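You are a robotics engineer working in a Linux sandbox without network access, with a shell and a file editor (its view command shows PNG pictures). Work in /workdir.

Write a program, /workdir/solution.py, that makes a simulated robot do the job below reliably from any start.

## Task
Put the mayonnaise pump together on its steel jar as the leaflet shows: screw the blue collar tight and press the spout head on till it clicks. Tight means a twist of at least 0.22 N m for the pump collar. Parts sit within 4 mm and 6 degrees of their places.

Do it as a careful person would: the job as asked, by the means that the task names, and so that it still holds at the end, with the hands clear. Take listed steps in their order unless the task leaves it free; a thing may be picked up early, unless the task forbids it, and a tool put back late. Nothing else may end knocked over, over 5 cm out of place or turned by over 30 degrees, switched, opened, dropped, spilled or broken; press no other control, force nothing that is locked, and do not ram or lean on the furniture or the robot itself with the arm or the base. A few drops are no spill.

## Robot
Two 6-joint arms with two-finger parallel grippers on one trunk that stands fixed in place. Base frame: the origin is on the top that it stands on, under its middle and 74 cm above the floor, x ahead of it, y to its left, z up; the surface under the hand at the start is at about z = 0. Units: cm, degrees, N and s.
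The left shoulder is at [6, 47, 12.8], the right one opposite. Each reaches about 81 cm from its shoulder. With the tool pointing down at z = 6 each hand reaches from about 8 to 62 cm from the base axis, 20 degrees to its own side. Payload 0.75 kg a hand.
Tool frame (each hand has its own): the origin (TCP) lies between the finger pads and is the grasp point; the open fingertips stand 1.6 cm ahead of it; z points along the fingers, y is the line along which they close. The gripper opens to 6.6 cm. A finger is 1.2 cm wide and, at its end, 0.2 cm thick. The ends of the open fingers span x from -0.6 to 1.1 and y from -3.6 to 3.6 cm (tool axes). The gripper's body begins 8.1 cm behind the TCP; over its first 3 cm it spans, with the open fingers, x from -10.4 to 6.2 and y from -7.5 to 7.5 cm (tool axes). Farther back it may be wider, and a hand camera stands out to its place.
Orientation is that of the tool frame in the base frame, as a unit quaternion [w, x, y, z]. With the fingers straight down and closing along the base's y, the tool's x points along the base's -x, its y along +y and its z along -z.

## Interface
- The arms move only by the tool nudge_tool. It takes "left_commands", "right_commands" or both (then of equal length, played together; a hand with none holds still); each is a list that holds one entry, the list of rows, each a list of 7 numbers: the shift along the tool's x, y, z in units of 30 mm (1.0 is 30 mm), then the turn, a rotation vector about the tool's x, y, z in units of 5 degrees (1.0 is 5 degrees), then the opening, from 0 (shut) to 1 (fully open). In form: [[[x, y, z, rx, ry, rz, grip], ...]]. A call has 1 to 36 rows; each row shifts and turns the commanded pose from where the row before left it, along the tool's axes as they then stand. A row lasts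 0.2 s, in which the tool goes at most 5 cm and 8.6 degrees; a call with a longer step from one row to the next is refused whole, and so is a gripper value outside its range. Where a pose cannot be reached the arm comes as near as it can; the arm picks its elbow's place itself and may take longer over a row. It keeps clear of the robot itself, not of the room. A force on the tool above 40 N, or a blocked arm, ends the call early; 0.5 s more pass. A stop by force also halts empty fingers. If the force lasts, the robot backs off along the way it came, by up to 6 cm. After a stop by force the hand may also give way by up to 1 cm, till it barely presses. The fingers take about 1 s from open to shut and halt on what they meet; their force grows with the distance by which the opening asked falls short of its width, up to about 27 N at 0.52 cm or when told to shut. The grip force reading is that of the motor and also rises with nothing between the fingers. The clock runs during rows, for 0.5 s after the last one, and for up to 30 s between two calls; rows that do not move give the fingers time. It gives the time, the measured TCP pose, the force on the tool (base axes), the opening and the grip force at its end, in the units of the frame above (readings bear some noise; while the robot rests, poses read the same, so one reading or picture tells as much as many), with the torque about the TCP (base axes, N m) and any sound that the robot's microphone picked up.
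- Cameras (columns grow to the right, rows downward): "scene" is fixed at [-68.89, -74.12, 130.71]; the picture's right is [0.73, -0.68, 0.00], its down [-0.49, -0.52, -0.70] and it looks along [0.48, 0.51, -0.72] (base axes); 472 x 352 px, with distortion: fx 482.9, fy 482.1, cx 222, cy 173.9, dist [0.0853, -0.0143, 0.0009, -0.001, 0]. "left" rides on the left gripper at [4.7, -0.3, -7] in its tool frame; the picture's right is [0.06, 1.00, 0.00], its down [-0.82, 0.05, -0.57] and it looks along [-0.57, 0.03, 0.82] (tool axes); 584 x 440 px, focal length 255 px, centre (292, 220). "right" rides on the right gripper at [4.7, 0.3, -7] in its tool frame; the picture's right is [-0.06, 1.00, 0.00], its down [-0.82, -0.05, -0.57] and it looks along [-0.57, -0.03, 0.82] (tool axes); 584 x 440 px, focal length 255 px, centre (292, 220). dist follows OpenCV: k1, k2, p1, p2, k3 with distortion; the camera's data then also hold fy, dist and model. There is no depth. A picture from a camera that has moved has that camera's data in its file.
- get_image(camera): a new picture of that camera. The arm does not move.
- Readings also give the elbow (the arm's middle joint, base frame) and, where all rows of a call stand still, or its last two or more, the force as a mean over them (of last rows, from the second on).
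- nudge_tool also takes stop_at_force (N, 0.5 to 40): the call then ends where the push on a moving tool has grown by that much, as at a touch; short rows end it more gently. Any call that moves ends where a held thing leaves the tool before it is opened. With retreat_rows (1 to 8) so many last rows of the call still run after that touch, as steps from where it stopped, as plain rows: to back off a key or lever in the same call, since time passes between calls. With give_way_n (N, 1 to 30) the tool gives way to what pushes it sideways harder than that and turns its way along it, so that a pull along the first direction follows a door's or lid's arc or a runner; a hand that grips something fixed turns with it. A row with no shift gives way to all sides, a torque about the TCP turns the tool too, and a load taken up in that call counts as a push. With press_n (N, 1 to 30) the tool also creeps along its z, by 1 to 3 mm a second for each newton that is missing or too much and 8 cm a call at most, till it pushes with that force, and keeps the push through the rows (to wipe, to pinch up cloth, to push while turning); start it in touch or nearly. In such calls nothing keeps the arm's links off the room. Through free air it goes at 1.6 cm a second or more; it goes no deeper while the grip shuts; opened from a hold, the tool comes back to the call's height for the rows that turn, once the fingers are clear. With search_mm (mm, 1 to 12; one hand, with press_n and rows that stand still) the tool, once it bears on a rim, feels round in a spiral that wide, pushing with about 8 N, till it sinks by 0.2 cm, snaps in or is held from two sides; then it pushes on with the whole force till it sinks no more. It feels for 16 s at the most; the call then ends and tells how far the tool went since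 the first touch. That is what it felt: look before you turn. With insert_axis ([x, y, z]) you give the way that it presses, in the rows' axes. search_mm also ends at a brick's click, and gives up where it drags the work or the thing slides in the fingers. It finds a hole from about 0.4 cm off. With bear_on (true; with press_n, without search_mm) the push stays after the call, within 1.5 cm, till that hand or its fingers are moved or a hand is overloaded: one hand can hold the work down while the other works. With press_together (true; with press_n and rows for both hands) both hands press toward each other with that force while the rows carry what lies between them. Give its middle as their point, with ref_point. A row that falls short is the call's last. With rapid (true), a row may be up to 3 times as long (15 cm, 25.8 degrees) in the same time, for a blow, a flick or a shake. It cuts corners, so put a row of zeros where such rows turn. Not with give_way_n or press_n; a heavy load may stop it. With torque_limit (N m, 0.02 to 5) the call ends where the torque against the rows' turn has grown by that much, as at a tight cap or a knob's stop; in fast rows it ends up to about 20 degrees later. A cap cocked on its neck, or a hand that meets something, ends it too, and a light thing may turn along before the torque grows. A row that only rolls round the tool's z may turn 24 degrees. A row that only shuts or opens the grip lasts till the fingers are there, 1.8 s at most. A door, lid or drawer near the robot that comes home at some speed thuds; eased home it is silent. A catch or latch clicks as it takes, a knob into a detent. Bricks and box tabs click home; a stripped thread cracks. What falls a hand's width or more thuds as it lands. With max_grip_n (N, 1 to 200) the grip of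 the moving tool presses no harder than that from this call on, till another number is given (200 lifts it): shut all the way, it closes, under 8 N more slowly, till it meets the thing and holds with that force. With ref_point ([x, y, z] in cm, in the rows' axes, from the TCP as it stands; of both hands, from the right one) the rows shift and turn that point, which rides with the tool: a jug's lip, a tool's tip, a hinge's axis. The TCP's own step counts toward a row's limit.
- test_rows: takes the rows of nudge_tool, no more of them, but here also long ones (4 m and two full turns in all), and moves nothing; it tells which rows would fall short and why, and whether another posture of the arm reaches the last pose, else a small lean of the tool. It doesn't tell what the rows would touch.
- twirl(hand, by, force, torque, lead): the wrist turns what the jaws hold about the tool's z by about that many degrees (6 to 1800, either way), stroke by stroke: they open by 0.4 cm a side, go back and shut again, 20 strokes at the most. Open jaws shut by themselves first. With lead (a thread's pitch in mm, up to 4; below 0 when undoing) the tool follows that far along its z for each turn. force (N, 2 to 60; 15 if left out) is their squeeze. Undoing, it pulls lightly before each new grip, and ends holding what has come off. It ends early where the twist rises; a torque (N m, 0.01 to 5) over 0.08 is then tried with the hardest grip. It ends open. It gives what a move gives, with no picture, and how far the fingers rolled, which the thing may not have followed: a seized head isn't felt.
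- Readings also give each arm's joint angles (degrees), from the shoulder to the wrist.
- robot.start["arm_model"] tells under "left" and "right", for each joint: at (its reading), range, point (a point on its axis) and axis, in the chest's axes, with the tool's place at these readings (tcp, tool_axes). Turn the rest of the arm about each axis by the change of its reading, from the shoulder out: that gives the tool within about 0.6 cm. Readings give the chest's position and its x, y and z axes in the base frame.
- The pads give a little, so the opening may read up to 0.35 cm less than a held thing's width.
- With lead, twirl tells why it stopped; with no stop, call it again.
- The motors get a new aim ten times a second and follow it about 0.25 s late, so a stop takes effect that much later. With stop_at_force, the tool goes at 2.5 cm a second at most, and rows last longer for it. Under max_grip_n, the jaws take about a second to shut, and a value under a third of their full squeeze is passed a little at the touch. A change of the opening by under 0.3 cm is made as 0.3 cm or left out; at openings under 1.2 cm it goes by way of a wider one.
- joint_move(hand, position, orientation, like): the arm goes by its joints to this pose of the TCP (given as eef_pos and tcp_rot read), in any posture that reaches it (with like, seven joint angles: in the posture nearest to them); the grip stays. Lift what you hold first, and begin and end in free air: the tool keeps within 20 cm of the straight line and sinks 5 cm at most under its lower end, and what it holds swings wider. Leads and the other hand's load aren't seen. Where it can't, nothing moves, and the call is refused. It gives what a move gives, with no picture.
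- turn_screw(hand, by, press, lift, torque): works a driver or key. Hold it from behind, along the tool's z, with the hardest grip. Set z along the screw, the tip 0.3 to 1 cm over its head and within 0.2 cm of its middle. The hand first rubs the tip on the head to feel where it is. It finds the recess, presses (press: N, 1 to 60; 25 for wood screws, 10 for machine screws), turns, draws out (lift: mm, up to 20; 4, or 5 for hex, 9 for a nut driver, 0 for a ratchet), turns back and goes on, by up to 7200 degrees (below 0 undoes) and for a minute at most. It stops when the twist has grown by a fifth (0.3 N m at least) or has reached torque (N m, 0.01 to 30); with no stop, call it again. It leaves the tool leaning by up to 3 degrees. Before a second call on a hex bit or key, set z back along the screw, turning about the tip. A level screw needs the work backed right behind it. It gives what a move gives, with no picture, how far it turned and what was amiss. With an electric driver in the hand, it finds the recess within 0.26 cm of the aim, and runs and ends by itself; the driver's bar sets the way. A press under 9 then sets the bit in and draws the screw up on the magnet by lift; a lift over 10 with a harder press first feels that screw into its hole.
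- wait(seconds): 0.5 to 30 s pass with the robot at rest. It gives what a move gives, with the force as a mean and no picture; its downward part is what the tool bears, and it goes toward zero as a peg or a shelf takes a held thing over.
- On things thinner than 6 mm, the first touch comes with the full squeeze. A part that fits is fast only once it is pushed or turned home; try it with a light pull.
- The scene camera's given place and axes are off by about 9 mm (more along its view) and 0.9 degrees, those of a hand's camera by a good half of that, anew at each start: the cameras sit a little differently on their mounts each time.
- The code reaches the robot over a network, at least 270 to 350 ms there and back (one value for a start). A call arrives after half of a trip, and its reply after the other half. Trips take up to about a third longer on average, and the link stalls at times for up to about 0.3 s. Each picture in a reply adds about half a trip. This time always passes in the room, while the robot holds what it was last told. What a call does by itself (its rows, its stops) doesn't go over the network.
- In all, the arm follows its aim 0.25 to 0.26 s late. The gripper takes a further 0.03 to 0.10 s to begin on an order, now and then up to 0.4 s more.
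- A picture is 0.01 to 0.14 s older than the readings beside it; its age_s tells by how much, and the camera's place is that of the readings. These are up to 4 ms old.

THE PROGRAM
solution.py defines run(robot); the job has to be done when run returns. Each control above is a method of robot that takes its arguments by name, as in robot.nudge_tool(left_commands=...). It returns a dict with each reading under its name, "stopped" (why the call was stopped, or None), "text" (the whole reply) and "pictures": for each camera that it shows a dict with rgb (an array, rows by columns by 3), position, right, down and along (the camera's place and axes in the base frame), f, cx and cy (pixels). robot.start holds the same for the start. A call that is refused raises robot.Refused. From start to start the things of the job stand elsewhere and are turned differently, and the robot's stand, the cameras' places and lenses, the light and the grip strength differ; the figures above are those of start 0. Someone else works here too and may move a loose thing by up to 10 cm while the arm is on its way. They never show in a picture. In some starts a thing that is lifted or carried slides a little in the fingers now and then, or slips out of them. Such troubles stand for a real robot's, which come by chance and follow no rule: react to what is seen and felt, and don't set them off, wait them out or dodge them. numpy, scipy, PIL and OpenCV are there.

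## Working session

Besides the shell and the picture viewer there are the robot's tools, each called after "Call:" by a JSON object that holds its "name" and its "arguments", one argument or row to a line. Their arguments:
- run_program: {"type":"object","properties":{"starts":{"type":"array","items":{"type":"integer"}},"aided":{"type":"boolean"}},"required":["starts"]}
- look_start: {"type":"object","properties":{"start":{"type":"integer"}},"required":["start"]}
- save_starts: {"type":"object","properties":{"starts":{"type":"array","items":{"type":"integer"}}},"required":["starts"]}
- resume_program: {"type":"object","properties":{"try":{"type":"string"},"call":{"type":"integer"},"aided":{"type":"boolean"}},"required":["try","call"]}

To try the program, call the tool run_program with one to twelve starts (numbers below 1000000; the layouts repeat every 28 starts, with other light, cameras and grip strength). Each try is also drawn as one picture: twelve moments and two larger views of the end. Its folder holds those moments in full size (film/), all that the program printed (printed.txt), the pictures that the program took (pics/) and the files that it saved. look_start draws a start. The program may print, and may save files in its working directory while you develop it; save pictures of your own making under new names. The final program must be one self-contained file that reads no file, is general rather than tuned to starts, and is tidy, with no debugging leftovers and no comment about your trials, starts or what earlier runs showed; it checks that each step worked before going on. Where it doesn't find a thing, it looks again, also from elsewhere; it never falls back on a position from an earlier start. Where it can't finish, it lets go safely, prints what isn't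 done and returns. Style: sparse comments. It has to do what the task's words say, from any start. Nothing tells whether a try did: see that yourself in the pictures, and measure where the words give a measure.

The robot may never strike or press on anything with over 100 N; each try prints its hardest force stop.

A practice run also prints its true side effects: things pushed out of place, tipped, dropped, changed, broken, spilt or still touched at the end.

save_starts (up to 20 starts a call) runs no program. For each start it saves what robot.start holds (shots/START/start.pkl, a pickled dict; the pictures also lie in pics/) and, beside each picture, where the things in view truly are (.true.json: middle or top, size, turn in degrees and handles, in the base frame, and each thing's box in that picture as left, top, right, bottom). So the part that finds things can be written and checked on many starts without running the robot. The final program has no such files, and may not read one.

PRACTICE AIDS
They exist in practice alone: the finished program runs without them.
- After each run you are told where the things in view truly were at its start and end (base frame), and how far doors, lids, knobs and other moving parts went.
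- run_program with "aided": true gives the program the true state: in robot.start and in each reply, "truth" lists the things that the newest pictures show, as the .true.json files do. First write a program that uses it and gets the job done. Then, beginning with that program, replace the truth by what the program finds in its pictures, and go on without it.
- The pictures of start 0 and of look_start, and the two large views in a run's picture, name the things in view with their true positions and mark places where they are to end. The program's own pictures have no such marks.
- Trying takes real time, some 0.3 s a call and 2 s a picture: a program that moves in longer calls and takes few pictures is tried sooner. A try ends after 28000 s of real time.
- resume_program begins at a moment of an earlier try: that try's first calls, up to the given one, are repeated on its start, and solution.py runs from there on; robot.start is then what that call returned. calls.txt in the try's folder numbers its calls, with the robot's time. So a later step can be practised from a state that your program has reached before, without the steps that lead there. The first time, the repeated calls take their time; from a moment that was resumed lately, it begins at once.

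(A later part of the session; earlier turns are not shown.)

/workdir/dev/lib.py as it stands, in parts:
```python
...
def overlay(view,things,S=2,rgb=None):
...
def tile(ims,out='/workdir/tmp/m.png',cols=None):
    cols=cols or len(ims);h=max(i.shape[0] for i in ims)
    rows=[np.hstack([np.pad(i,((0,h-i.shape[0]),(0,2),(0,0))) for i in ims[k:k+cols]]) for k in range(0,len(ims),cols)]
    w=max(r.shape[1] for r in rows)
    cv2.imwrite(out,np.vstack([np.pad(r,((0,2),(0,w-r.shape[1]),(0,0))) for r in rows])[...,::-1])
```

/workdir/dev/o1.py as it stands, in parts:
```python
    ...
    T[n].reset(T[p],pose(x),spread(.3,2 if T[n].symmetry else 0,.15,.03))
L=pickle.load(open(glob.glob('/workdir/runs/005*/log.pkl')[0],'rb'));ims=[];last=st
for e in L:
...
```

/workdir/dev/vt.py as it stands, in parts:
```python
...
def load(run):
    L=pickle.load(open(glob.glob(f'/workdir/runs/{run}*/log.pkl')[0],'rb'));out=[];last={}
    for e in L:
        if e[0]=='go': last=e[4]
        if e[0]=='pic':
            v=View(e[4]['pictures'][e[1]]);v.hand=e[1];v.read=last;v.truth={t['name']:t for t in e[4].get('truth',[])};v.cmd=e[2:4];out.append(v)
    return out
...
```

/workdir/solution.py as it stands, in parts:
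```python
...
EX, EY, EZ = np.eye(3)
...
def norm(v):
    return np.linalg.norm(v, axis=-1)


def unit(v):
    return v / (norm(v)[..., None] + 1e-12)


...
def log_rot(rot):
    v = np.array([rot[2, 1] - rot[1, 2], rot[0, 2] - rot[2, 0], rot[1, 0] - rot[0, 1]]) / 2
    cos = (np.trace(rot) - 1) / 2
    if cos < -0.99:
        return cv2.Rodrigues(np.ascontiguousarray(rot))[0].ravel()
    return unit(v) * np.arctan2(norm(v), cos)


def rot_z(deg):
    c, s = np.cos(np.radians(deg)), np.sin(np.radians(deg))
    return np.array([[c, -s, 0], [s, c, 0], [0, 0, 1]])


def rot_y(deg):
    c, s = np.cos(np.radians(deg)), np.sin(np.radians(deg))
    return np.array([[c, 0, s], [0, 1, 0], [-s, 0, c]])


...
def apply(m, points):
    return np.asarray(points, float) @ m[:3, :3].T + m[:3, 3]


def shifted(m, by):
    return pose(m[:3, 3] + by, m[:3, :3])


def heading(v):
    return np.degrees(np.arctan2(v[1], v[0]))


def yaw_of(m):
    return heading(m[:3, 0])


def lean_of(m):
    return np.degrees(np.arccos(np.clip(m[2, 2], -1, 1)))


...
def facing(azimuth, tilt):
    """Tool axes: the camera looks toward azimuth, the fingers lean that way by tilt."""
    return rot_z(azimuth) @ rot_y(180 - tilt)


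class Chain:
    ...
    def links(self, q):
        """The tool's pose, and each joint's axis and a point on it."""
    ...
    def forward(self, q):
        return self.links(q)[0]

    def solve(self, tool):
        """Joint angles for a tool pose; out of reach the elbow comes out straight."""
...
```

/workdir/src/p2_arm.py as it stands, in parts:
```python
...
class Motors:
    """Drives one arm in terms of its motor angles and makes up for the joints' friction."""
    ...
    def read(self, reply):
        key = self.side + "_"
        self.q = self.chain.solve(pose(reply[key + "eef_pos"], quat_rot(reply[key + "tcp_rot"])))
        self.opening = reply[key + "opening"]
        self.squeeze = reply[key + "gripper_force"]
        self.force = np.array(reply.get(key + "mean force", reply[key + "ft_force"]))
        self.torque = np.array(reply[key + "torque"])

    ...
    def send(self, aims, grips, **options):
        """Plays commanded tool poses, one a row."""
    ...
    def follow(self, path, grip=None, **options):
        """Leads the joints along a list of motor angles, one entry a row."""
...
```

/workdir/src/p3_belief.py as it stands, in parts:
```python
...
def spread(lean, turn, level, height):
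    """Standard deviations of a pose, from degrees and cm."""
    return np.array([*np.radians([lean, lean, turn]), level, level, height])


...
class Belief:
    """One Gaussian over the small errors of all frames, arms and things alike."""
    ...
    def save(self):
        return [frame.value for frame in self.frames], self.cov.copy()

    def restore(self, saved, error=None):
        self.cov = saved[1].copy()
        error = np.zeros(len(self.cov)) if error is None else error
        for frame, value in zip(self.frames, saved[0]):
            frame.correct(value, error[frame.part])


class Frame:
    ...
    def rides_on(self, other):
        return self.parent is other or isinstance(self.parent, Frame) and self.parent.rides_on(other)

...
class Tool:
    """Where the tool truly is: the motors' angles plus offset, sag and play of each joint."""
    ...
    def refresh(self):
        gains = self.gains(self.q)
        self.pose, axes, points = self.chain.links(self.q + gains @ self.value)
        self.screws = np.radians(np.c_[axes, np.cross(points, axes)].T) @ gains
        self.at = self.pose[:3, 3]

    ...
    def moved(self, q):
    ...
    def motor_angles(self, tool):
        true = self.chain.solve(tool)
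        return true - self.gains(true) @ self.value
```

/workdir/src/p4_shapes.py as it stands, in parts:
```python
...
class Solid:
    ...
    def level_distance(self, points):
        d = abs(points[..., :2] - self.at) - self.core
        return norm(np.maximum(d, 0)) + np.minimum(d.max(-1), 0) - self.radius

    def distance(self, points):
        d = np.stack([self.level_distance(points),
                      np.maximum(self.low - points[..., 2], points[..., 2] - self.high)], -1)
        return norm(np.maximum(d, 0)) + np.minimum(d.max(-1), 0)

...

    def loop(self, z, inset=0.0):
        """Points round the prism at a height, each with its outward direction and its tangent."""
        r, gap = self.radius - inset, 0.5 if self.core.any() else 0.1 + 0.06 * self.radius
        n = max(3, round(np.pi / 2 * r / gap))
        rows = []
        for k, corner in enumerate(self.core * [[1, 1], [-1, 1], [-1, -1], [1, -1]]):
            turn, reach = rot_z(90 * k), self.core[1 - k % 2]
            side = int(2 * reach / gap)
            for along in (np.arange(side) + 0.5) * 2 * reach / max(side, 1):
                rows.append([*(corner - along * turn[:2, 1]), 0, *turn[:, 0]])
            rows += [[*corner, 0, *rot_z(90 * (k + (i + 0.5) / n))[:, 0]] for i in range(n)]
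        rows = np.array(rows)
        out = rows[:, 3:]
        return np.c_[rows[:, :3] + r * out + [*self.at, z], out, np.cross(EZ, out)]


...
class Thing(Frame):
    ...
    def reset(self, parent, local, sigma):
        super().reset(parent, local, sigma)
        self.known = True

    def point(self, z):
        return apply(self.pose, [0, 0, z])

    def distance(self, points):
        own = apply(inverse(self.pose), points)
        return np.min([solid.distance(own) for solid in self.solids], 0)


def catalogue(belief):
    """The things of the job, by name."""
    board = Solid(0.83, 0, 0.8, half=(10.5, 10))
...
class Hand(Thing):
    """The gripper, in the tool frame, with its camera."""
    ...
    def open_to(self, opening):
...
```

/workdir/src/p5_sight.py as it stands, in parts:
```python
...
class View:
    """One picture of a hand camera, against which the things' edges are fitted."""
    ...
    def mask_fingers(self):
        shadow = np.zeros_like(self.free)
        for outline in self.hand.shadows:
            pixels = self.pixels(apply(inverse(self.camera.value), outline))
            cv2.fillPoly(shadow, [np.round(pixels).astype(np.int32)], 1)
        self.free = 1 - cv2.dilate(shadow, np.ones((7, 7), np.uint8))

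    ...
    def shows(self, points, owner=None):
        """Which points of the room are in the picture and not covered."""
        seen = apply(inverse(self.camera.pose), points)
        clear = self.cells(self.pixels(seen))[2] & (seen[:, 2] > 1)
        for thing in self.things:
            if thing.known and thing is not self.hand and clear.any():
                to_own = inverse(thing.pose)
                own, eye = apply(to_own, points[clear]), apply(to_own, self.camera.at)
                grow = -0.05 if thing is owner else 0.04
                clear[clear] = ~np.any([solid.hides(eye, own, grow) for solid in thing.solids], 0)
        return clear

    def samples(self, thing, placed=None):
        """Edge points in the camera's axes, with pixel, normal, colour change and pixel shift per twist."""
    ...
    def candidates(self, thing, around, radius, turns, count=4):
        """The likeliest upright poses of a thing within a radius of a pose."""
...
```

View /workdir/tmp/m.png

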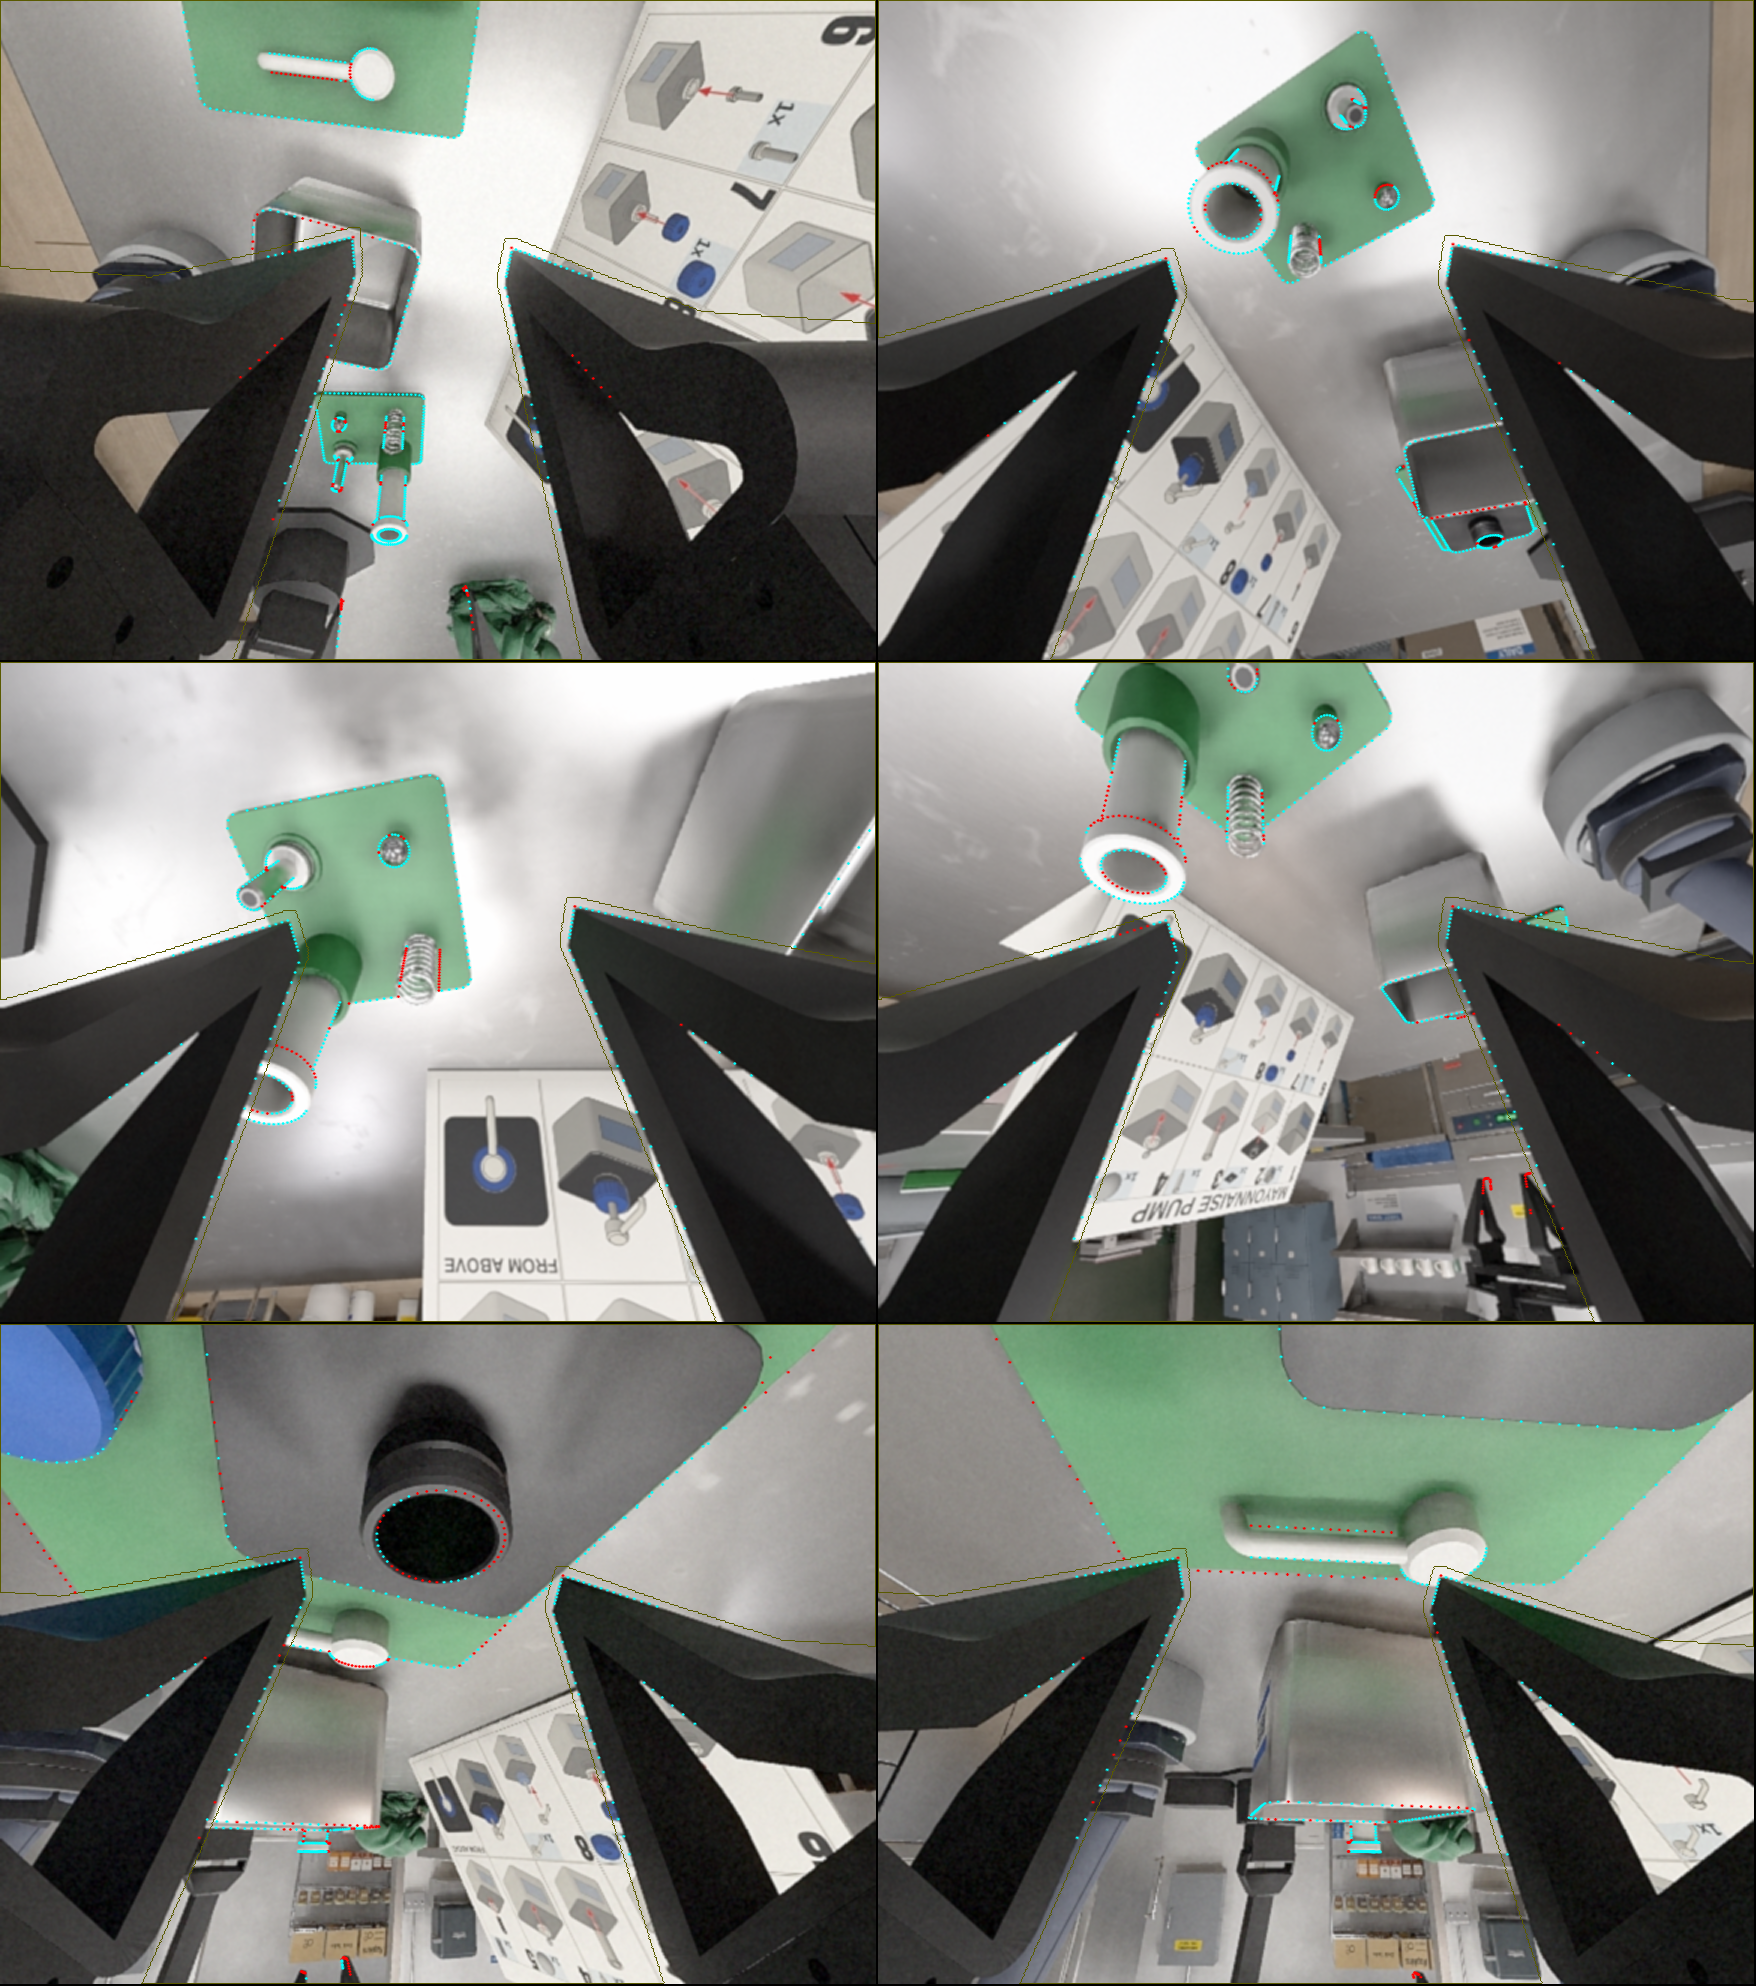

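```bash
cd /workdir; cat > src/p6_cell.py <<'EOF'


# ---------------------------------------------------------------- arms

class Arm:
    """Moves one hand in terms of where it truly is."""

    def __init__(self, cell, side):
        self.cell, self.side = cell, side
        self.sign = 1 if side == "left" else -1
        self.motors = Motors(cell.robot, side, cell.note)
        self.chain = self.motors.chain
        self.tool = Tool(cell.belief, self.chain, self.motors.q)
        self.hand = Hand(cell.belief, side, self.tool)
        self.held = None

    @property
    def pose(self):
        return self.tool.pose

    def note(self, reply):
        self.motors.read(reply)
        self.tool.moved(self.motors.q)
        self.hand.open_to(self.motors.opening)

    def outward(self, point):
        return heading(point - self.chain.shoulder)

    def margin(self, tool):
        return self.chain.margin(self.tool.motor_angles(tool))

    def within_reach(self, tool):
        inward = unit((self.chain.shoulder - tool[:3, 3]) * [1, 1, 0])
        while self.chain.solve(tool)[2] < 22 and (self.chain.shoulder - tool[:3, 3]) @ inward > 20:
            tool = shifted(tool, 0.5 * inward)
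        return tool

    def way(self, start, goal, shares):
        """Tool poses on the straight line, turning as the joints would."""
        first, last = self.chain.solve(start), self.chain.solve(goal)
        return [pose(start[:3, 3] + s * (goal - start)[:3, 3], self.chain.forward(first + s * (last - first))[:3, :3])
                for s in shares]

    def move(self, *goals, speed=3.0, opening=None, **options):
        """Goes straight from goal to goal at so many cm a row, easing in and out."""
        start, path = self.pose, []
        for goal in goals:
            turn = np.degrees(norm(log_rot(start[:3, :3].T @ goal[:3, :3])))
            turn = max(turn, abs(self.chain.solve(goal) - self.chain.solve(start)).max())
            rows = int(np.ceil(1.5 * max(norm((goal - start)[:3, 3]) / speed, turn / 6, 0.1)))
            shares = np.arange(1, rows + 1) / rows
            path += self.way(start, goal, shares ** 2 * (3 - 2 * shares))
            start = goal
        grip = None if opening is None else opening / self.motors.FULL
        return self.motors.follow([self.tool.motor_angles(tool) for tool in path], grip, **options)

    def home_in(self, goal, point=(0, 0, 0), level=0.07, height=0.15, tries=10):
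        """Brings a point of the tool frame to where the goal pose has it."""
        for _ in range(tries):
            miss = apply(goal, point) - apply(self.pose, point)
            if norm(miss[:2]) < level and abs(miss[2]) < height:
                return True
            if norm(miss[:2]) > 0.4 or abs(miss[2]) > height:
                self.move(goal)
            else:
                self.motors.trim(point, 0.7 * miss)
        return False

    def set_fingers(self, opening, **options):
        self.motors.send([self.motors.aim] * 3, [opening / self.motors.FULL] * 3, **options)

    def outline(self):
        """Points on the hand and on what it holds, in the tool frame."""
        parts = [self.hand.skin()]
        if self.held:
            parts.append(apply(self.held.value, self.held.skin()))
        return np.concatenate(parts)

    def clearance(self, tools, points=None, ignore=()):
        points = self.outline() if points is None else points
        points = np.concatenate([apply(tool, points) for tool in tools])
        return min(points[:, 2].min(), *(thing.distance(points).min() for thing in self.cell.solid_things()
                                         if not thing.rides_on(self.tool) and thing not in ignore))

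    def travel(self, goal, opening=None, room=2.0):
        """Goes to a pose: up as far as the things in the way ask, across, and down."""
        start, points = self.pose, self.outline()
        room = min(room, self.clearance([start], points) - 0.2, self.clearance([goal], points) - 0.2)
        goals = [goal]
        for height in np.arange(min(start[2, 3], goal[2, 3]), 36, 3):
            corners = [self.within_reach(shifted(end, (height - end[2, 3]) * EZ)) if height > end[2, 3] + 0.5 else end
                       for end in (start, goal)]
            goals = [corner for corner, end in zip(corners, (start, goal)) if corner is not end] + [goal]
            if self.clearance(self.way(*corners, np.linspace(0, 1, 16)), points) >= room:
                break
        return self.move(*goals, opening=opening)

    def viewpoint(self, target, azimuth, tilt, distance, raised=18):
        """The tool pose that shows a point so many degrees above the picture's middle."""
        rot = facing(azimuth, tilt)
        sight = rot @ rot_y(raised - 35)[:, 2]
        return pose(target - distance * sight - rot @ self.hand.camera.value[:3, 3], rot)


class Cell:
    """The robot, the things and what is believed about them."""

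    AGREE = 0.6

    def __init__(self, robot):
        self.robot, self.belief = robot, Belief()
        self.arms = self.left, self.right = Arm(self, "left"), Arm(self, "right")
        self.things = catalogue(self.belief)
        self.reply = robot.start

    def note(self, reply):
        self.reply = reply
        for arm in self.arms:
            arm.note(reply)

    def solid_things(self):
        return [thing for thing in self.things.values() if thing.known] + [arm.hand for arm in self.arms]

    def picture(self, arm):
        view = View(self.robot.get_image(camera=arm.side)["pictures"][arm.side], arm.hand, self.solid_things)
        if not arm.held and arm.motors.opening > 2:
            self.match(view, arm.hand)
        view.mask_fingers()
        return view

    def match(self, view, thing, least=AGREE, **options):
        """Fits a thing where it is expected. None: too little of it shows; False: it is not there."""
        saved = self.belief.save()
        share, count = view.fit(thing, **options)
        if share >= least and count >= 10:
            return True
        self.belief.restore(saved)
        return False if len(view.samples(thing)[0]) >= 20 else None

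    def seek(self, view, thing, around, radius, turns, sigma, least=0.7):
        """Looks for an upright thing anywhere within a radius of a pose."""
        saved, before = self.belief.save(), (thing.parent, thing.known)
        thing.reset(None, around, sigma)
        blank, best = self.belief.save(), (0, None)
        for placed in view.candidates(thing, around, radius, turns):
            self.belief.restore(blank)
            thing.value = placed
            share, count = view.fit(thing, (7, 5, 4, 3, 2, 2), sweep=False)
            whole = len(view.samples(thing, thing.pose)[0])
            if share >= least and count >= 0.4 * whole and share * count / whole > best[0]:
                best = share * count / whole, self.belief.save()
        self.belief.restore(best[1] or saved)
        if not best[1]:
            thing.parent, thing.known = before
        return bool(best[1])
EOF
python3 - <<'EOF'
import re
p='/workdir/src/p5_sight.py';s=open(p).read()
s=s.replace("for thing in self.things:\n            if thing.known and thing is not self.hand and clear.any():","for thing in self.things():\n            if thing is not self.hand and clear.any():")
open(p,'w').write(s)
p='/workdir/src/p4_shapes.py';s=open(p).read()
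s=s.replace('''        return np.min([solid.distance(own) for solid in self.solids], 0)
''','''        return np.min([solid.distance(own) for solid in self.solids], 0)

    def skin(self):
        return np.concatenate([solid.skin() for solid in self.solids])
''')
s=s.replace('''    def loop(self, z, inset=0.0):''','''    def skin(self):
        """A coarse net of points on the prism's sides."""
        a, b = self.core + self.radius
        ring = [(x, y) for x in np.linspace(-a, a, 3 + int(a)) for y in np.linspace(-b, b, 3 + int(b))
                if abs(x) == a or abs(y) == b]
        ring = np.array(ring) + self.at
        ring -= unit(ring - self.at) * self.level_distance(ring)[:, None]
        return np.array([(x, y, z) for x, y in ring for z in np.linspace(self.low, self.high, 2 + int((self.high - self.low) / 2))])

    def loop(self, z, inset=0.0):''')
open(p,'w').write(s)
p='/workdir/src/p2_arm.py';s=open(p).read()
s+='''
    def trim(self, point, by):
        """Shifts a point of the tool frame sideways by the wrist, whose friction is least."""
        tool, axes, points = self.chain.links(self.q)
        moves = np.radians(np.cross(axes, apply(tool, point) - points))[3:5, :2]
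        turn = np.linalg.solve(moves @ moves.T + 0.003 * np.eye(2), moves @ by[:2])
        aim = self.chain.forward(self.chain.solve(self.aim) + np.r_[0, 0, 0, turn, 0])
        self.send([aim] * 2, [self.grip] * 2)
'''
open(p,'w').write(s)
EOF
cat > dev/hooks.py <<'EOF'


# ======== dev hooks
import pickle,time,traceback,os
np.set_printoptions(precision=2,suppress=True,linewidth=200)
class DEV:
    looks=[];calls=[];n=0;cell=None;lines=[];marks=[]
def say(*a,loud=True):
    s=' '.join(('%.2f'%x if isinstance(x,(float,np.floating)) else str(x)) for x in a)
    s='[%d] '%DEV.n+s;DEV.lines.append(s)
    if loud: print(s)
def state_of(cell):
    fr=cell.belief.frames
    return dict(values=[f.value for f in fr],cov=cell.belief.cov.astype(np.float64),parents=[fr.index(f.parent) if getattr(f,'parent',None) else None for f in fr],
        known=[getattr(f,'known',None) for f in fr],q=[a.motors.q for a in cell.arms],opening=[a.motors.opening for a in cell.arms],held=[a.held.name if a.held else None for a in cell.arms],
        aim=[a.motors.aim for a in cell.arms],bias=[a.motors.bias for a in cell.arms],grip=[a.motors.grip for a in cell.arms],n=DEV.n,extra={k:v for k,v in cell.__dict__.items() if isinstance(v,(int,float,bool,str,set,np.ndarray))})
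def set_state(cell,s):
    fr=cell.belief.frames
    for a,q,o,h,aim,b,g in zip(cell.arms,s['q'],s['opening'],s['held'],s['aim'],s['bias'],s['grip']):
        a.motors.q=a.tool.q=q;a.motors.opening=o;a.hand.open_to(o);a.held=cell.things.get(h);a.motors.aim=aim;a.motors.bias=b;a.motors.grip=g
    for f,v,p,k in zip(fr,s['values'],s['parents'],s['known']):
        f.value=v
        if isinstance(f,Tool): f.refresh()
        else: f.parent=None if p is None else fr[p]
        if k is not None: f.known=k
    n=len(s['cov']);cell.belief.cov[:n,:n]=s['cov'];cell.__dict__.update(s['extra'])
class Spy:
    def __init__(s,r): s.r=r;s.start=r.start;s.Refused=r.Refused
    def __getattr__(s,k):
        f=getattr(s.r,k)
        def g(**kw):
            r=f(**kw);DEV.n+=1
            if k=='get_image':
                p=r['pictures'][kw['camera']]
                DEV.looks.append(dict(n=DEV.n,side=kw['camera'],png=cv2.imencode('.png',np.asarray(p['rgb']),[cv2.IMWRITE_PNG_COMPRESSION,1])[1] if DEV.keep else None,pic={a:b for a,b in p.items() if a!='rgb'},before=state_of(DEV.cell),truth=r.get('truth'),fits=[]))
            else:
                DEV.calls.append((DEV.n,k,{a:b for a,b in kw.items() if 'commands' not in a},{a:b for a,b in r.items() if a!='pictures'},[a.motors.aim for a in DEV.cell.arms]))
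                if r.get('stopped'): say('STOPPED',r['stopped'],loud=False)
                for w in ('sound','heard','Heard','Sound'):
                    if w in r['text']: say('SOUND',r['text'][r['text'].index(w):][:100].split('\n')[0]);break
            return r
        return g
DEV.keep=False
_fit=View.fit
def fit(self,thing,*a,**k):
    r=_fit(self,thing,*a,**k)
    if DEV.looks: DEV.looks[-1]['fits'].append((thing.name,round(float(r[0]),2),r[1]))
    return r
View.fit=fit
_get=Spy.__getattr__
def _after():
    if DEV.looks and 'after' not in DEV.looks[-1]:
        l=DEV.looks[-1];l['after']=state_of(DEV.cell);say('look',l['side'],' '.join('%s %.2f/%d'%f for f in l['fits']),loud=False)
def _g(s,k):
    _after();return _get(s,k)
Spy.__getattr__=_g
def mark(name):
    _after();DEV.marks.append((name,state_of(DEV.cell)));say('==',name,'t=%.0f'%DEV.cell.reply['clock'])
def dev_run(robot,body,cls=None,resume=None):
    DEV.looks=[];DEV.calls=[];DEV.n=0;DEV.lines=[];DEV.marks=[]
    if resume:
        robot.start={**resume['start'],**robot.start}
    cell=DEV.cell=(cls or Cell)(Spy(robot))
    if resume: set_state(cell,resume['state']);cell.note(robot.start);DEV.n=resume['state']['n']
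    try: body(cell)
    except Exception: say(traceback.format_exc()[-900:])
    mark('end')
    pickle.dump(dict(start={k:v for k,v in robot.start.items() if k!='pictures'},looks=DEV.looks,calls=DEV.calls,marks=DEV.marks),open('log.pkl','wb'))
    open('log.txt','w').write('\n'.join(DEV.lines)+'\n')
def where(t): return '%s %s yaw %.1f lean %.1f'%(t.name,t.at,yaw_of(t.pose),lean_of(t.pose))
EOF
cat > dev/t2.py <<'EOF'
def body(c):
    T=c.things
    for arm in c.arms: arm.move(pose([20,24*arm.sign,30],facing(-50*arm.sign,0)))
    for arm,name in ((c.left,'board'),(c.right,'stand')):
        s=arm.sign;th=T[name];mid=np.array([14,22.5*s,0])
        arm.move(arm.viewpoint(mid,-60*s,-22,36,14));v=c.picture(arm)
        ok=c.seek(v,th,pose(mid,rot_z(-90)),12,range(-88,90,4),spread(.05,5,2,.02));say(ok,where(th))
        for az,tilt,d in ((-110,-10,32),(-10,0,30),(-60,20,30)):
            arm.move(arm.viewpoint(th.at,az*s,tilt,d,14));v=c.picture(arm);c.match(v,th,reaches=(10,6,4,3,2,2))
        say(where(th))
    for arm in c.arms:
        s=arm.sign;mid=np.array([16,0,10.3])
        arm.move(arm.viewpoint(mid,-75*s,0,27,10));v=c.picture(arm)
        c.match(v,T['board' if s>0 else 'stand'])
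        if not T['jar'].known: say(c.seek(v,T['jar'],pose([16,0,0],rot_z(-90)),12,range(-44,46,4),spread(.05,5,2,.02)))
        else: c.match(v,T['jar'])
        say(where(T['jar']))
        arm.move(arm.viewpoint(T['jar'].point(6),-45*s,15,26,10));v=c.picture(arm);c.match(v,T['jar'])
        arm.move(pose([20,24*arm.sign,30],facing(-50*arm.sign,0)))
def run(robot): dev_run(robot,body)
EOF
cat > dev/mk.sh <<'EOF'
#!/bin/bash
cd /workdir; cat src/p*.py dev/hooks.py "$@" > solution.py; python3 -c "import ast;ast.parse(open('solution.py').read())"
EOF
chmod +x dev/mk.sh; dev/mk.sh dev/t2.py
cat >> dev/lib.py <<'EOF'
exec(open('/workdir/dev/hooks.py').read())
class FakeRobot:
    Refused=Exception
    def __init__(s,start): s.start=start
class Run:
    def __init__(s,name):
        s.dir=sorted(glob.glob(f'/workdir/runs/{name}' if 'start' in name else f'/workdir/runs/{name}*'))[0];s.__dict__.update(pickle.load(open(s.dir+'/log.pkl','rb')))
        s.cell=globals().get('Job',Cell)(FakeRobot(s.start));s.by={l['n']:l for l in s.looks}
        s.files=sorted(f for f in glob.glob(s.dir+'/pics/*.png') if not f.split('/')[-1].startswith('000_'));s.files.sort(key=lambda f:int(f.split('/')[-1].split('_')[0]))
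    def rgb(s,l): return cv2.imread(s.files[len(s.files)-len(s.looks)+s.looks.index(l)] if 0 else s.dir+'/pics/%03d_%s.png'%(l['n']-s.base(),l['side']))[...,::-1].copy()
    def base(s):
        l=s.looks[-1];return l['n']-int(s.files[-1].split('/')[-1].split('_')[0])
    def view(s,n,when='after'):
        l=s.by[n];set_state(s.cell,l[when]);arm=s.cell.arms[l['side']=='right']
        v=View({**l['pic'],'rgb':s.rgb(l)},arm.hand,s.cell.solid_things);v.mask_fingers();v.raw=s.rgb(l);v.arm=arm;return v
    def show(s,n,S=1.5,when='after',crop=None,dots=True):
        v=s.view(n,when);im=overlay(v,s.cell.solid_things() if dots else [],S,v.raw)
        if crop: im=im[int(crop[1]*S):int(crop[3]*S),int(crop[0]*S):int(crop[2]*S)].copy()
        cv2.putText(im,'%s %d'%(s.dir.split('_')[-1],n),(5,18),0,.6,(255,0,255),2);return im
EOF
cat > dev/sh.py <<'EOF'
# sh.py RUN COLS SCALE [crop x0,y0,x1,y1|-] n...   (prefix n with r for raw, b for before)
from lib import *
R=Run(sys.argv[1]);crop=None if sys.argv[4]=='-' else [int(v) for v in sys.argv[4].split(',')]
ns=sys.argv[5:] or [str(l['n']) for l in R.looks]
tile([R.show(int(n.lstrip('rb')),float(sys.argv[3]),'before' if n[0]=='b' else 'after',crop,n[0]!='r') for n in ns],cols=int(sys.argv[2]))
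EOF
```

```text
(no output)
```

Call:
{"name": "run_program", "arguments": {
  "starts": [1,2,3,4]
}}

```text
start 1: the program ran to its end; ended at 81 s after 28 calls; force stops 0; side effects: none; picture: runs/010_start1/film.png
truly, at the start (base frame, cm): pump jar middle [18.3, 0.7, 5.2], turned -123.0 degrees; pump lid middle [19.8, 27.8, 2.5], turned -99.0 degrees; pump barrel middle [20.0, -23.0, 6.5], turned -90.0 degrees; valve ball middle [13.5, -17.0, 2.4], turned -90.0 degrees; pump spring middle [20.0, -17.0, 3.3], turned -90.0 degrees; pump plunger middle [13.5, -23.0, 3.8], turned -90.0 degrees; pump collar middle [10.0, 29.4, 1.9], turned -99.0 degrees; spout head middle [14.9, 18.0, 1.9], turned -99.0 degrees; mayonnaise pump leaflet middle [43.9, -4.3, 13.3], turned -99.0 degrees; draining stand middle [17.0, -20.0, 2.7], turned -90.0 degrees; draining board middle [16.3, 24.8, 0.4], turned -99.0 degrees
truly, at the end (base frame, cm): pump jar middle [18.3, 0.7, 5.2], turned -123.0 degrees; pump lid middle [19.8, 27.8, 2.5], turned -99.0 degrees; pump barrel middle [20.0, -23.0, 6.5], turned -90.0 degrees; valve ball middle [13.5, -17.0, 2.4], turned -90.0 degrees; pump spring middle [20.0, -17.0, 3.3], turned -90.0 degrees; pump plunger middle [13.5, -23.0, 3.8], turned -90.0 degrees; pump collar middle [10.0, 29.4, 1.9], turned -99.0 degrees; spout head middle [14.9, 18.0, 1.9], turned -99.0 degrees; draining stand middle [17.0, -20.0, 2.7], turned -90.0 degrees; draining board middle [16.3, 24.8, 0.4], turned -99.0 degrees; mayonnaise pump leaflet middle [43.9, -4.3, 13.3], turned -99.0 degrees
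[4] True board [15.94 24.95 -0.  ] yaw -98.2 lean 0.0
[10] board [15.94 24.83  0.  ] yaw -98.6 lean 0.0
[12] True stand [ 17.33 -20.26  -0.  ] yaw -90.1 lean 0.0
[18] stand [ 17.57 -19.66   0.  ] yaw -89.8 lean 0.0
[20] True
[20] jar [18.28  0.74  0.  ] yaw -122.6 lean 0.0
[25] jar [18.51  0.9  -0.01] yaw -122.3 lean 0.0
[28] == end t=80

start 2: the program ran to its end; ended at 80 s after 28 calls; force stops 0; side effects: none; picture: runs/010_start2/film.png
truly, at the start (base frame, cm): pump jar middle [16.1, 2.6, 5.2], turned -115.0 degrees; pump lid middle [19.6, 27.3, 2.5], turned -91.0 degrees; pump barrel middle [20.0, -23.0, 6.5], turned -90.0 degrees; valve ball middle [13.5, -17.0, 2.4], turned -90.0 degrees; pump spring middle [20.0, -17.0, 3.3], turned -90.0 degrees; pump plunger middle [13.5, -23.0, 3.8], turned -90.0 degrees; pump collar middle [9.6, 27.4, 1.9], turned -91.0 degrees; spout head middle [16.1, 16.9, 1.9], turned -91.0 degrees; mayonnaise pump leaflet middle [41.7, 3.9, 13.3], turned -97.0 degrees; draining stand middle [17.0, -20.0, 2.7], turned -90.0 degrees; draining board middle [16.5, 23.8, 0.4], turned -91.0 degrees
truly, at the end (base frame, cm): pump jar middle [16.1, 2.6, 5.2], turned -115.0 degrees; pump lid middle [19.6, 27.3, 2.5], turned -91.0 degrees; pump barrel middle [20.0, -23.0, 6.5], turned -90.0 degrees; valve ball middle [13.5, -17.0, 2.4], turned -90.0 degrees; pump spring middle [20.0, -17.0, 3.3], turned -90.0 degrees; pump plunger middle [13.5, -23.0, 3.8], turned -90.0 degrees; pump collar middle [9.6, 27.4, 1.9], turned -91.0 degrees; spout head middle [16.1, 16.9, 1.9], turned -91.0 degrees; draining stand middle [17.0, -20.0, 2.7], turned -90.0 degrees; draining board middle [16.5, 23.8, 0.4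], turned -91.0 degrees; mayonnaise pump leaflet middle [41.7, 3.9, 13.3], turned -97.0 degrees
[4] True board [15.96 23.47 -0.  ] yaw -91.8 lean 0.0
[10] board [15.63 23.39 -0.  ] yaw -91.0 lean 0.0
[12] True stand [ 16.98 -20.58  -0.  ] yaw -90.0 lean 0.0
[18] stand [ 17.66 -19.72   0.  ] yaw -89.9 lean 0.0
[20] True
[20] jar [15.21  2.1  -0.01] yaw -114.5 lean 0.0
[25] jar [16.16  2.52 -0.01] yaw -113.6 lean 0.0
[28] == end t=80

start 3: the program ran to its end; ended at 84 s after 28 calls; force stops 0; side effects: none; picture: runs/010_start3/film.png
truly, at the start (base frame, cm): pump jar middle [19.0, 6.8, 5.2], turned -83.0 degrees; pump lid middle [19.3, 29.8, 2.5], turned -87.0 degrees; pump barrel middle [18.5, -23.2, 6.5], turned -89.0 degrees; valve ball middle [11.9, -17.3, 2.4], turned -89.0 degrees; pump spring middle [18.4, -17.2, 3.3], turned -89.0 degrees; pump plunger middle [12.0, -23.3, 3.8], turned -89.0 degrees; pump collar middle [9.3, 29.4, 1.9], turned -87.0 degrees; spout head middle [16.4, 19.2, 1.9], turned -87.0 degrees; mayonnaise pump leaflet middle [46.4, -8.6, 13.3], turned -88.0 degrees; draining board middle [16.5, 26.2, 0.4], turned -87.0 degrees; draining stand middle [15.4, -20.3, 2.7], turned -89.0 degrees
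truly, at the end (base frame, cm): pump jar middle [19.0, 6.8, 5.2], turned -83.0 degrees; pump lid middle [19.3, 29.8, 2.5], turned -87.0 degrees; pump barrel middle [18.5, -23.2, 6.5], turned -89.0 degrees; valve ball middle [11.9, -17.3, 2.4], turned -89.0 degrees; pump spring middle [18.4, -17.2, 3.3], turned -89.0 degrees; pump plunger middle [12.0, -23.3, 3.8], turned -89.0 degrees; pump collar middle [9.3, 29.4, 1.9], turned -87.0 degrees; spout head middle [16.4, 19.2, 1.9], turned -87.0 degrees; draining stand middle [15.4, -20.3, 2.7], turned -89.0 degrees; draining board middle [16.5, 26.2, 0.4], turned -87.0 degrees; mayonnaise pump leaflet middle [46.4, -8.6, 13.3], turned -88.0 degrees
[4] True board [16.27 26.47 -0.  ] yaw -85.3 lean 0.0
[10] board [16.38 26.26  0.  ] yaw -86.2 lean 0.0
[12] True stand [ 15.08 -19.37  -0.  ] yaw -90.3 lean 0.0
[18] stand [ 15.35 -19.68   0.  ] yaw -89.0 lean 0.0
[20] True
[20] jar [19.25  6.7  -0.01] yaw -81.9 lean 0.0
[25] jar [19.17  6.88 -0.01] yaw -82.6 lean 0.0
[28] == end t=84

start 4: the program ran to its end; ended at 82 s after 28 calls; force stops 0; side effects: none; picture: runs/010_start4/film.png
truly, at the start (base frame, cm): pump jar middle [17.9, -3.9, 5.2], turned -62.0 degrees; pump lid middle [19.3, 28.7, 2.5], turned -95.0 degrees; pump barrel middle [20.0, -23.0, 6.5], turned -90.0 degrees; pump spring middle [20.0, -17.0, 3.3], turned -90.0 degrees; pump plunger middle [13.5, -23.0, 3.8], turned -90.0 degrees; pump collar middle [9.3, 29.5, 1.9], turned -95.0 degrees; spout head middle [15.0, 18.5, 1.9], turned -95.0 degrees; mayonnaise pump leaflet middle [43.8, 3.6, 13.3], turned -105.0 degrees; draining board middle [16.0, 25.5, 0.4], turned -95.0 degrees; draining stand middle [17.0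, -20.0, 2.7], turned -90.0 degrees; green t-shirt middle [39.2, -67.8, 4.4], its own corners (two of the hem, then the upper outer ends) [[29.7, -68.7, 0.5], [40.2, -65.8, 0.2], [31.1, -80.7, 1.2], [32.2, -61.8, 0.1]], the middle of its top edge [50.3, -71.0, 0.5], 12% lying open
truly, at the end (base frame, cm): pump jar middle [17.9, -3.9, 5.2], turned -62.0 degrees; pump lid middle [19.3, 28.7, 2.5], turned -95.0 degrees; pump barrel middle [20.0, -23.0, 6.5], turned -90.0 degrees; valve ball middle [13.5, -17.0, 2.4], turned -90.0 degrees; pump spring middle [20.0, -17.0, 3.3], turned -90.0 degrees; pump plunger middle [13.5, -23.0, 3.8], turned -90.0 degrees; pump collar middle [9.3, 29.5, 1.9], turned -95.0 degrees; spout head middle [15.0, 18.5, 1.9], turned -95.0 degrees; draining stand middle [17.0, -20.0, 2.7], turned -90.0 degrees; draining board middle [16.0, 25.5, 0.4], turned -95.0 degrees; mayonnaise pump leaflet middle [43.8, 3.6, 13.3], turned -105.0 degrees
[4] True board [17.74 25.58 -0.  ] yaw -100.2 lean 0.0
[10] board [16.39 25.17  0.  ] yaw -95.1 lean 0.0
[12] True stand [ 16.31 -18.48  -0.  ] yaw -89.9 lean 0.0
[18] stand [ 16.13 -19.16  -0.  ] yaw -89.1 lean 0.0
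[20] True
[20] jar [18.19 -4.84 -0.  ] yaw -62.3 lean 0.0
[25] jar [18.46 -4.74 -0.01] yaw -61.8 lean 0.0
[28] == end t=82
```

```bash
cd /workdir/dev; ls ../runs/010_start1/pics | head -12 | tr '\n' ' '; cat ../runs/010_start4/log.txt; python3 - <<'EOF'
from lib import *
ims=[]
for s in (1,2,3,4):
    R=Run(f'010_start{s}')
    ims+=[R.show(n,1.25,crop=(100,20,484,300),dots=n==20) for n in (20,22,25,27)]
tile(ims,cols=4)
EOF
```

```text
000_left.json 000_left.png 000_right.json 000_right.png 000_scene.json 000_scene.png 005_left.json 005_left.png 008_left.json 008_left.png 011_left.json 011_left.png [4] True board [17.74 25.58 -0.  ] yaw -100.2 lean 0.0
[4] look left left hand 0.92/92 board 0.93/148 board 0.67/104 board 0.44/67 board 0.42/67
[6] look left left hand 0.94/94 board 0.95/143
[8] look left left hand 0.94/94 board 0.96/134
[10] board [16.39 25.17  0.  ] yaw -95.1 lean 0.0
[10] look left left hand 0.92/92 board 0.82/120
[12] True stand [ 16.31 -18.48  -0.  ] yaw -89.9 lean 0.0
[12] look right right hand 0.96/96 stand 0.84/81 stand 0.57/55 stand 0.57/55 stand 0.46/44
[14] look right right hand 0.94/94 stand 0.92/68
[16] look right right hand 0.93/93 stand 0.93/81
[18] stand [ 16.13 -19.16  -0.  ] yaw -89.1 lean 0.0
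[18] look right right hand 0.92/92 stand 0.92/78
[20] True
[20] jar [18.19 -4.84 -0.  ] yaw -62.3 lean 0.0
[20] look left left hand 0.87/87 board 1.00/29 jar 0.82/69 jar 0.49/41 jar 0.46/39 jar 0.33/28
[22] look left left hand 0.84/84 jar 0.85/71
[25] jar [18.46 -4.74 -0.01] yaw -61.8 lean 0.0
[25] look right right hand 0.92/92 stand 1.00/33 jar 0.38/32
[27] look right right hand 0.89/89 jar 0.44/31
[28] == end t=82[ WARN:0@0.020] global loadsave.cpp:275 findDecoder imread_('/workdir/runs/010_start1/pics/029_left.png'): can't open/read file: check file path/integrity
Traceback (most recent call last):
  File "<stdin>", line 5, in <module>
  File "/workdir/dev/lib.py", line 38, in show
    v=s.view(n,when);im=overlay(v,s.cell.solid_things() if dots else [],S,v.raw)
  File "/workdir/dev/lib.py", line 36, in view
    v=View({**l['pic'],'rgb':s.rgb(l)},arm.hand,s.cell.solid_things);v.mask_fingers();v.raw=s.rgb(l);v.arm=arm;return v
                             ~~~~~^^^
  File "/workdir/dev/lib.py", line 31, in rgb
    def rgb(s,l): return cv2.imread(s.files[len(s.files)-len(s.looks)+s.looks.index(l)] if 0 else s.dir+'/pics/%03d_%s.png'%(l['n']-s.base(),l['side']))[...,::-1].copy()
                         ~~~~~~~~~~~~~~~~~~~~~~~~~~~~~~~~~~~~~~~~~~~~~~~~~~~~~~~~~~~~~~~~~~~~~~~~~~~~~~~~~~~~~~~~~~~~~~~~~~~~~~~~~~~~~~~~~~~~~~~~~~~~~~~^^^^^^^^^^
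TypeError: 'NoneType' object is not subscriptable
```

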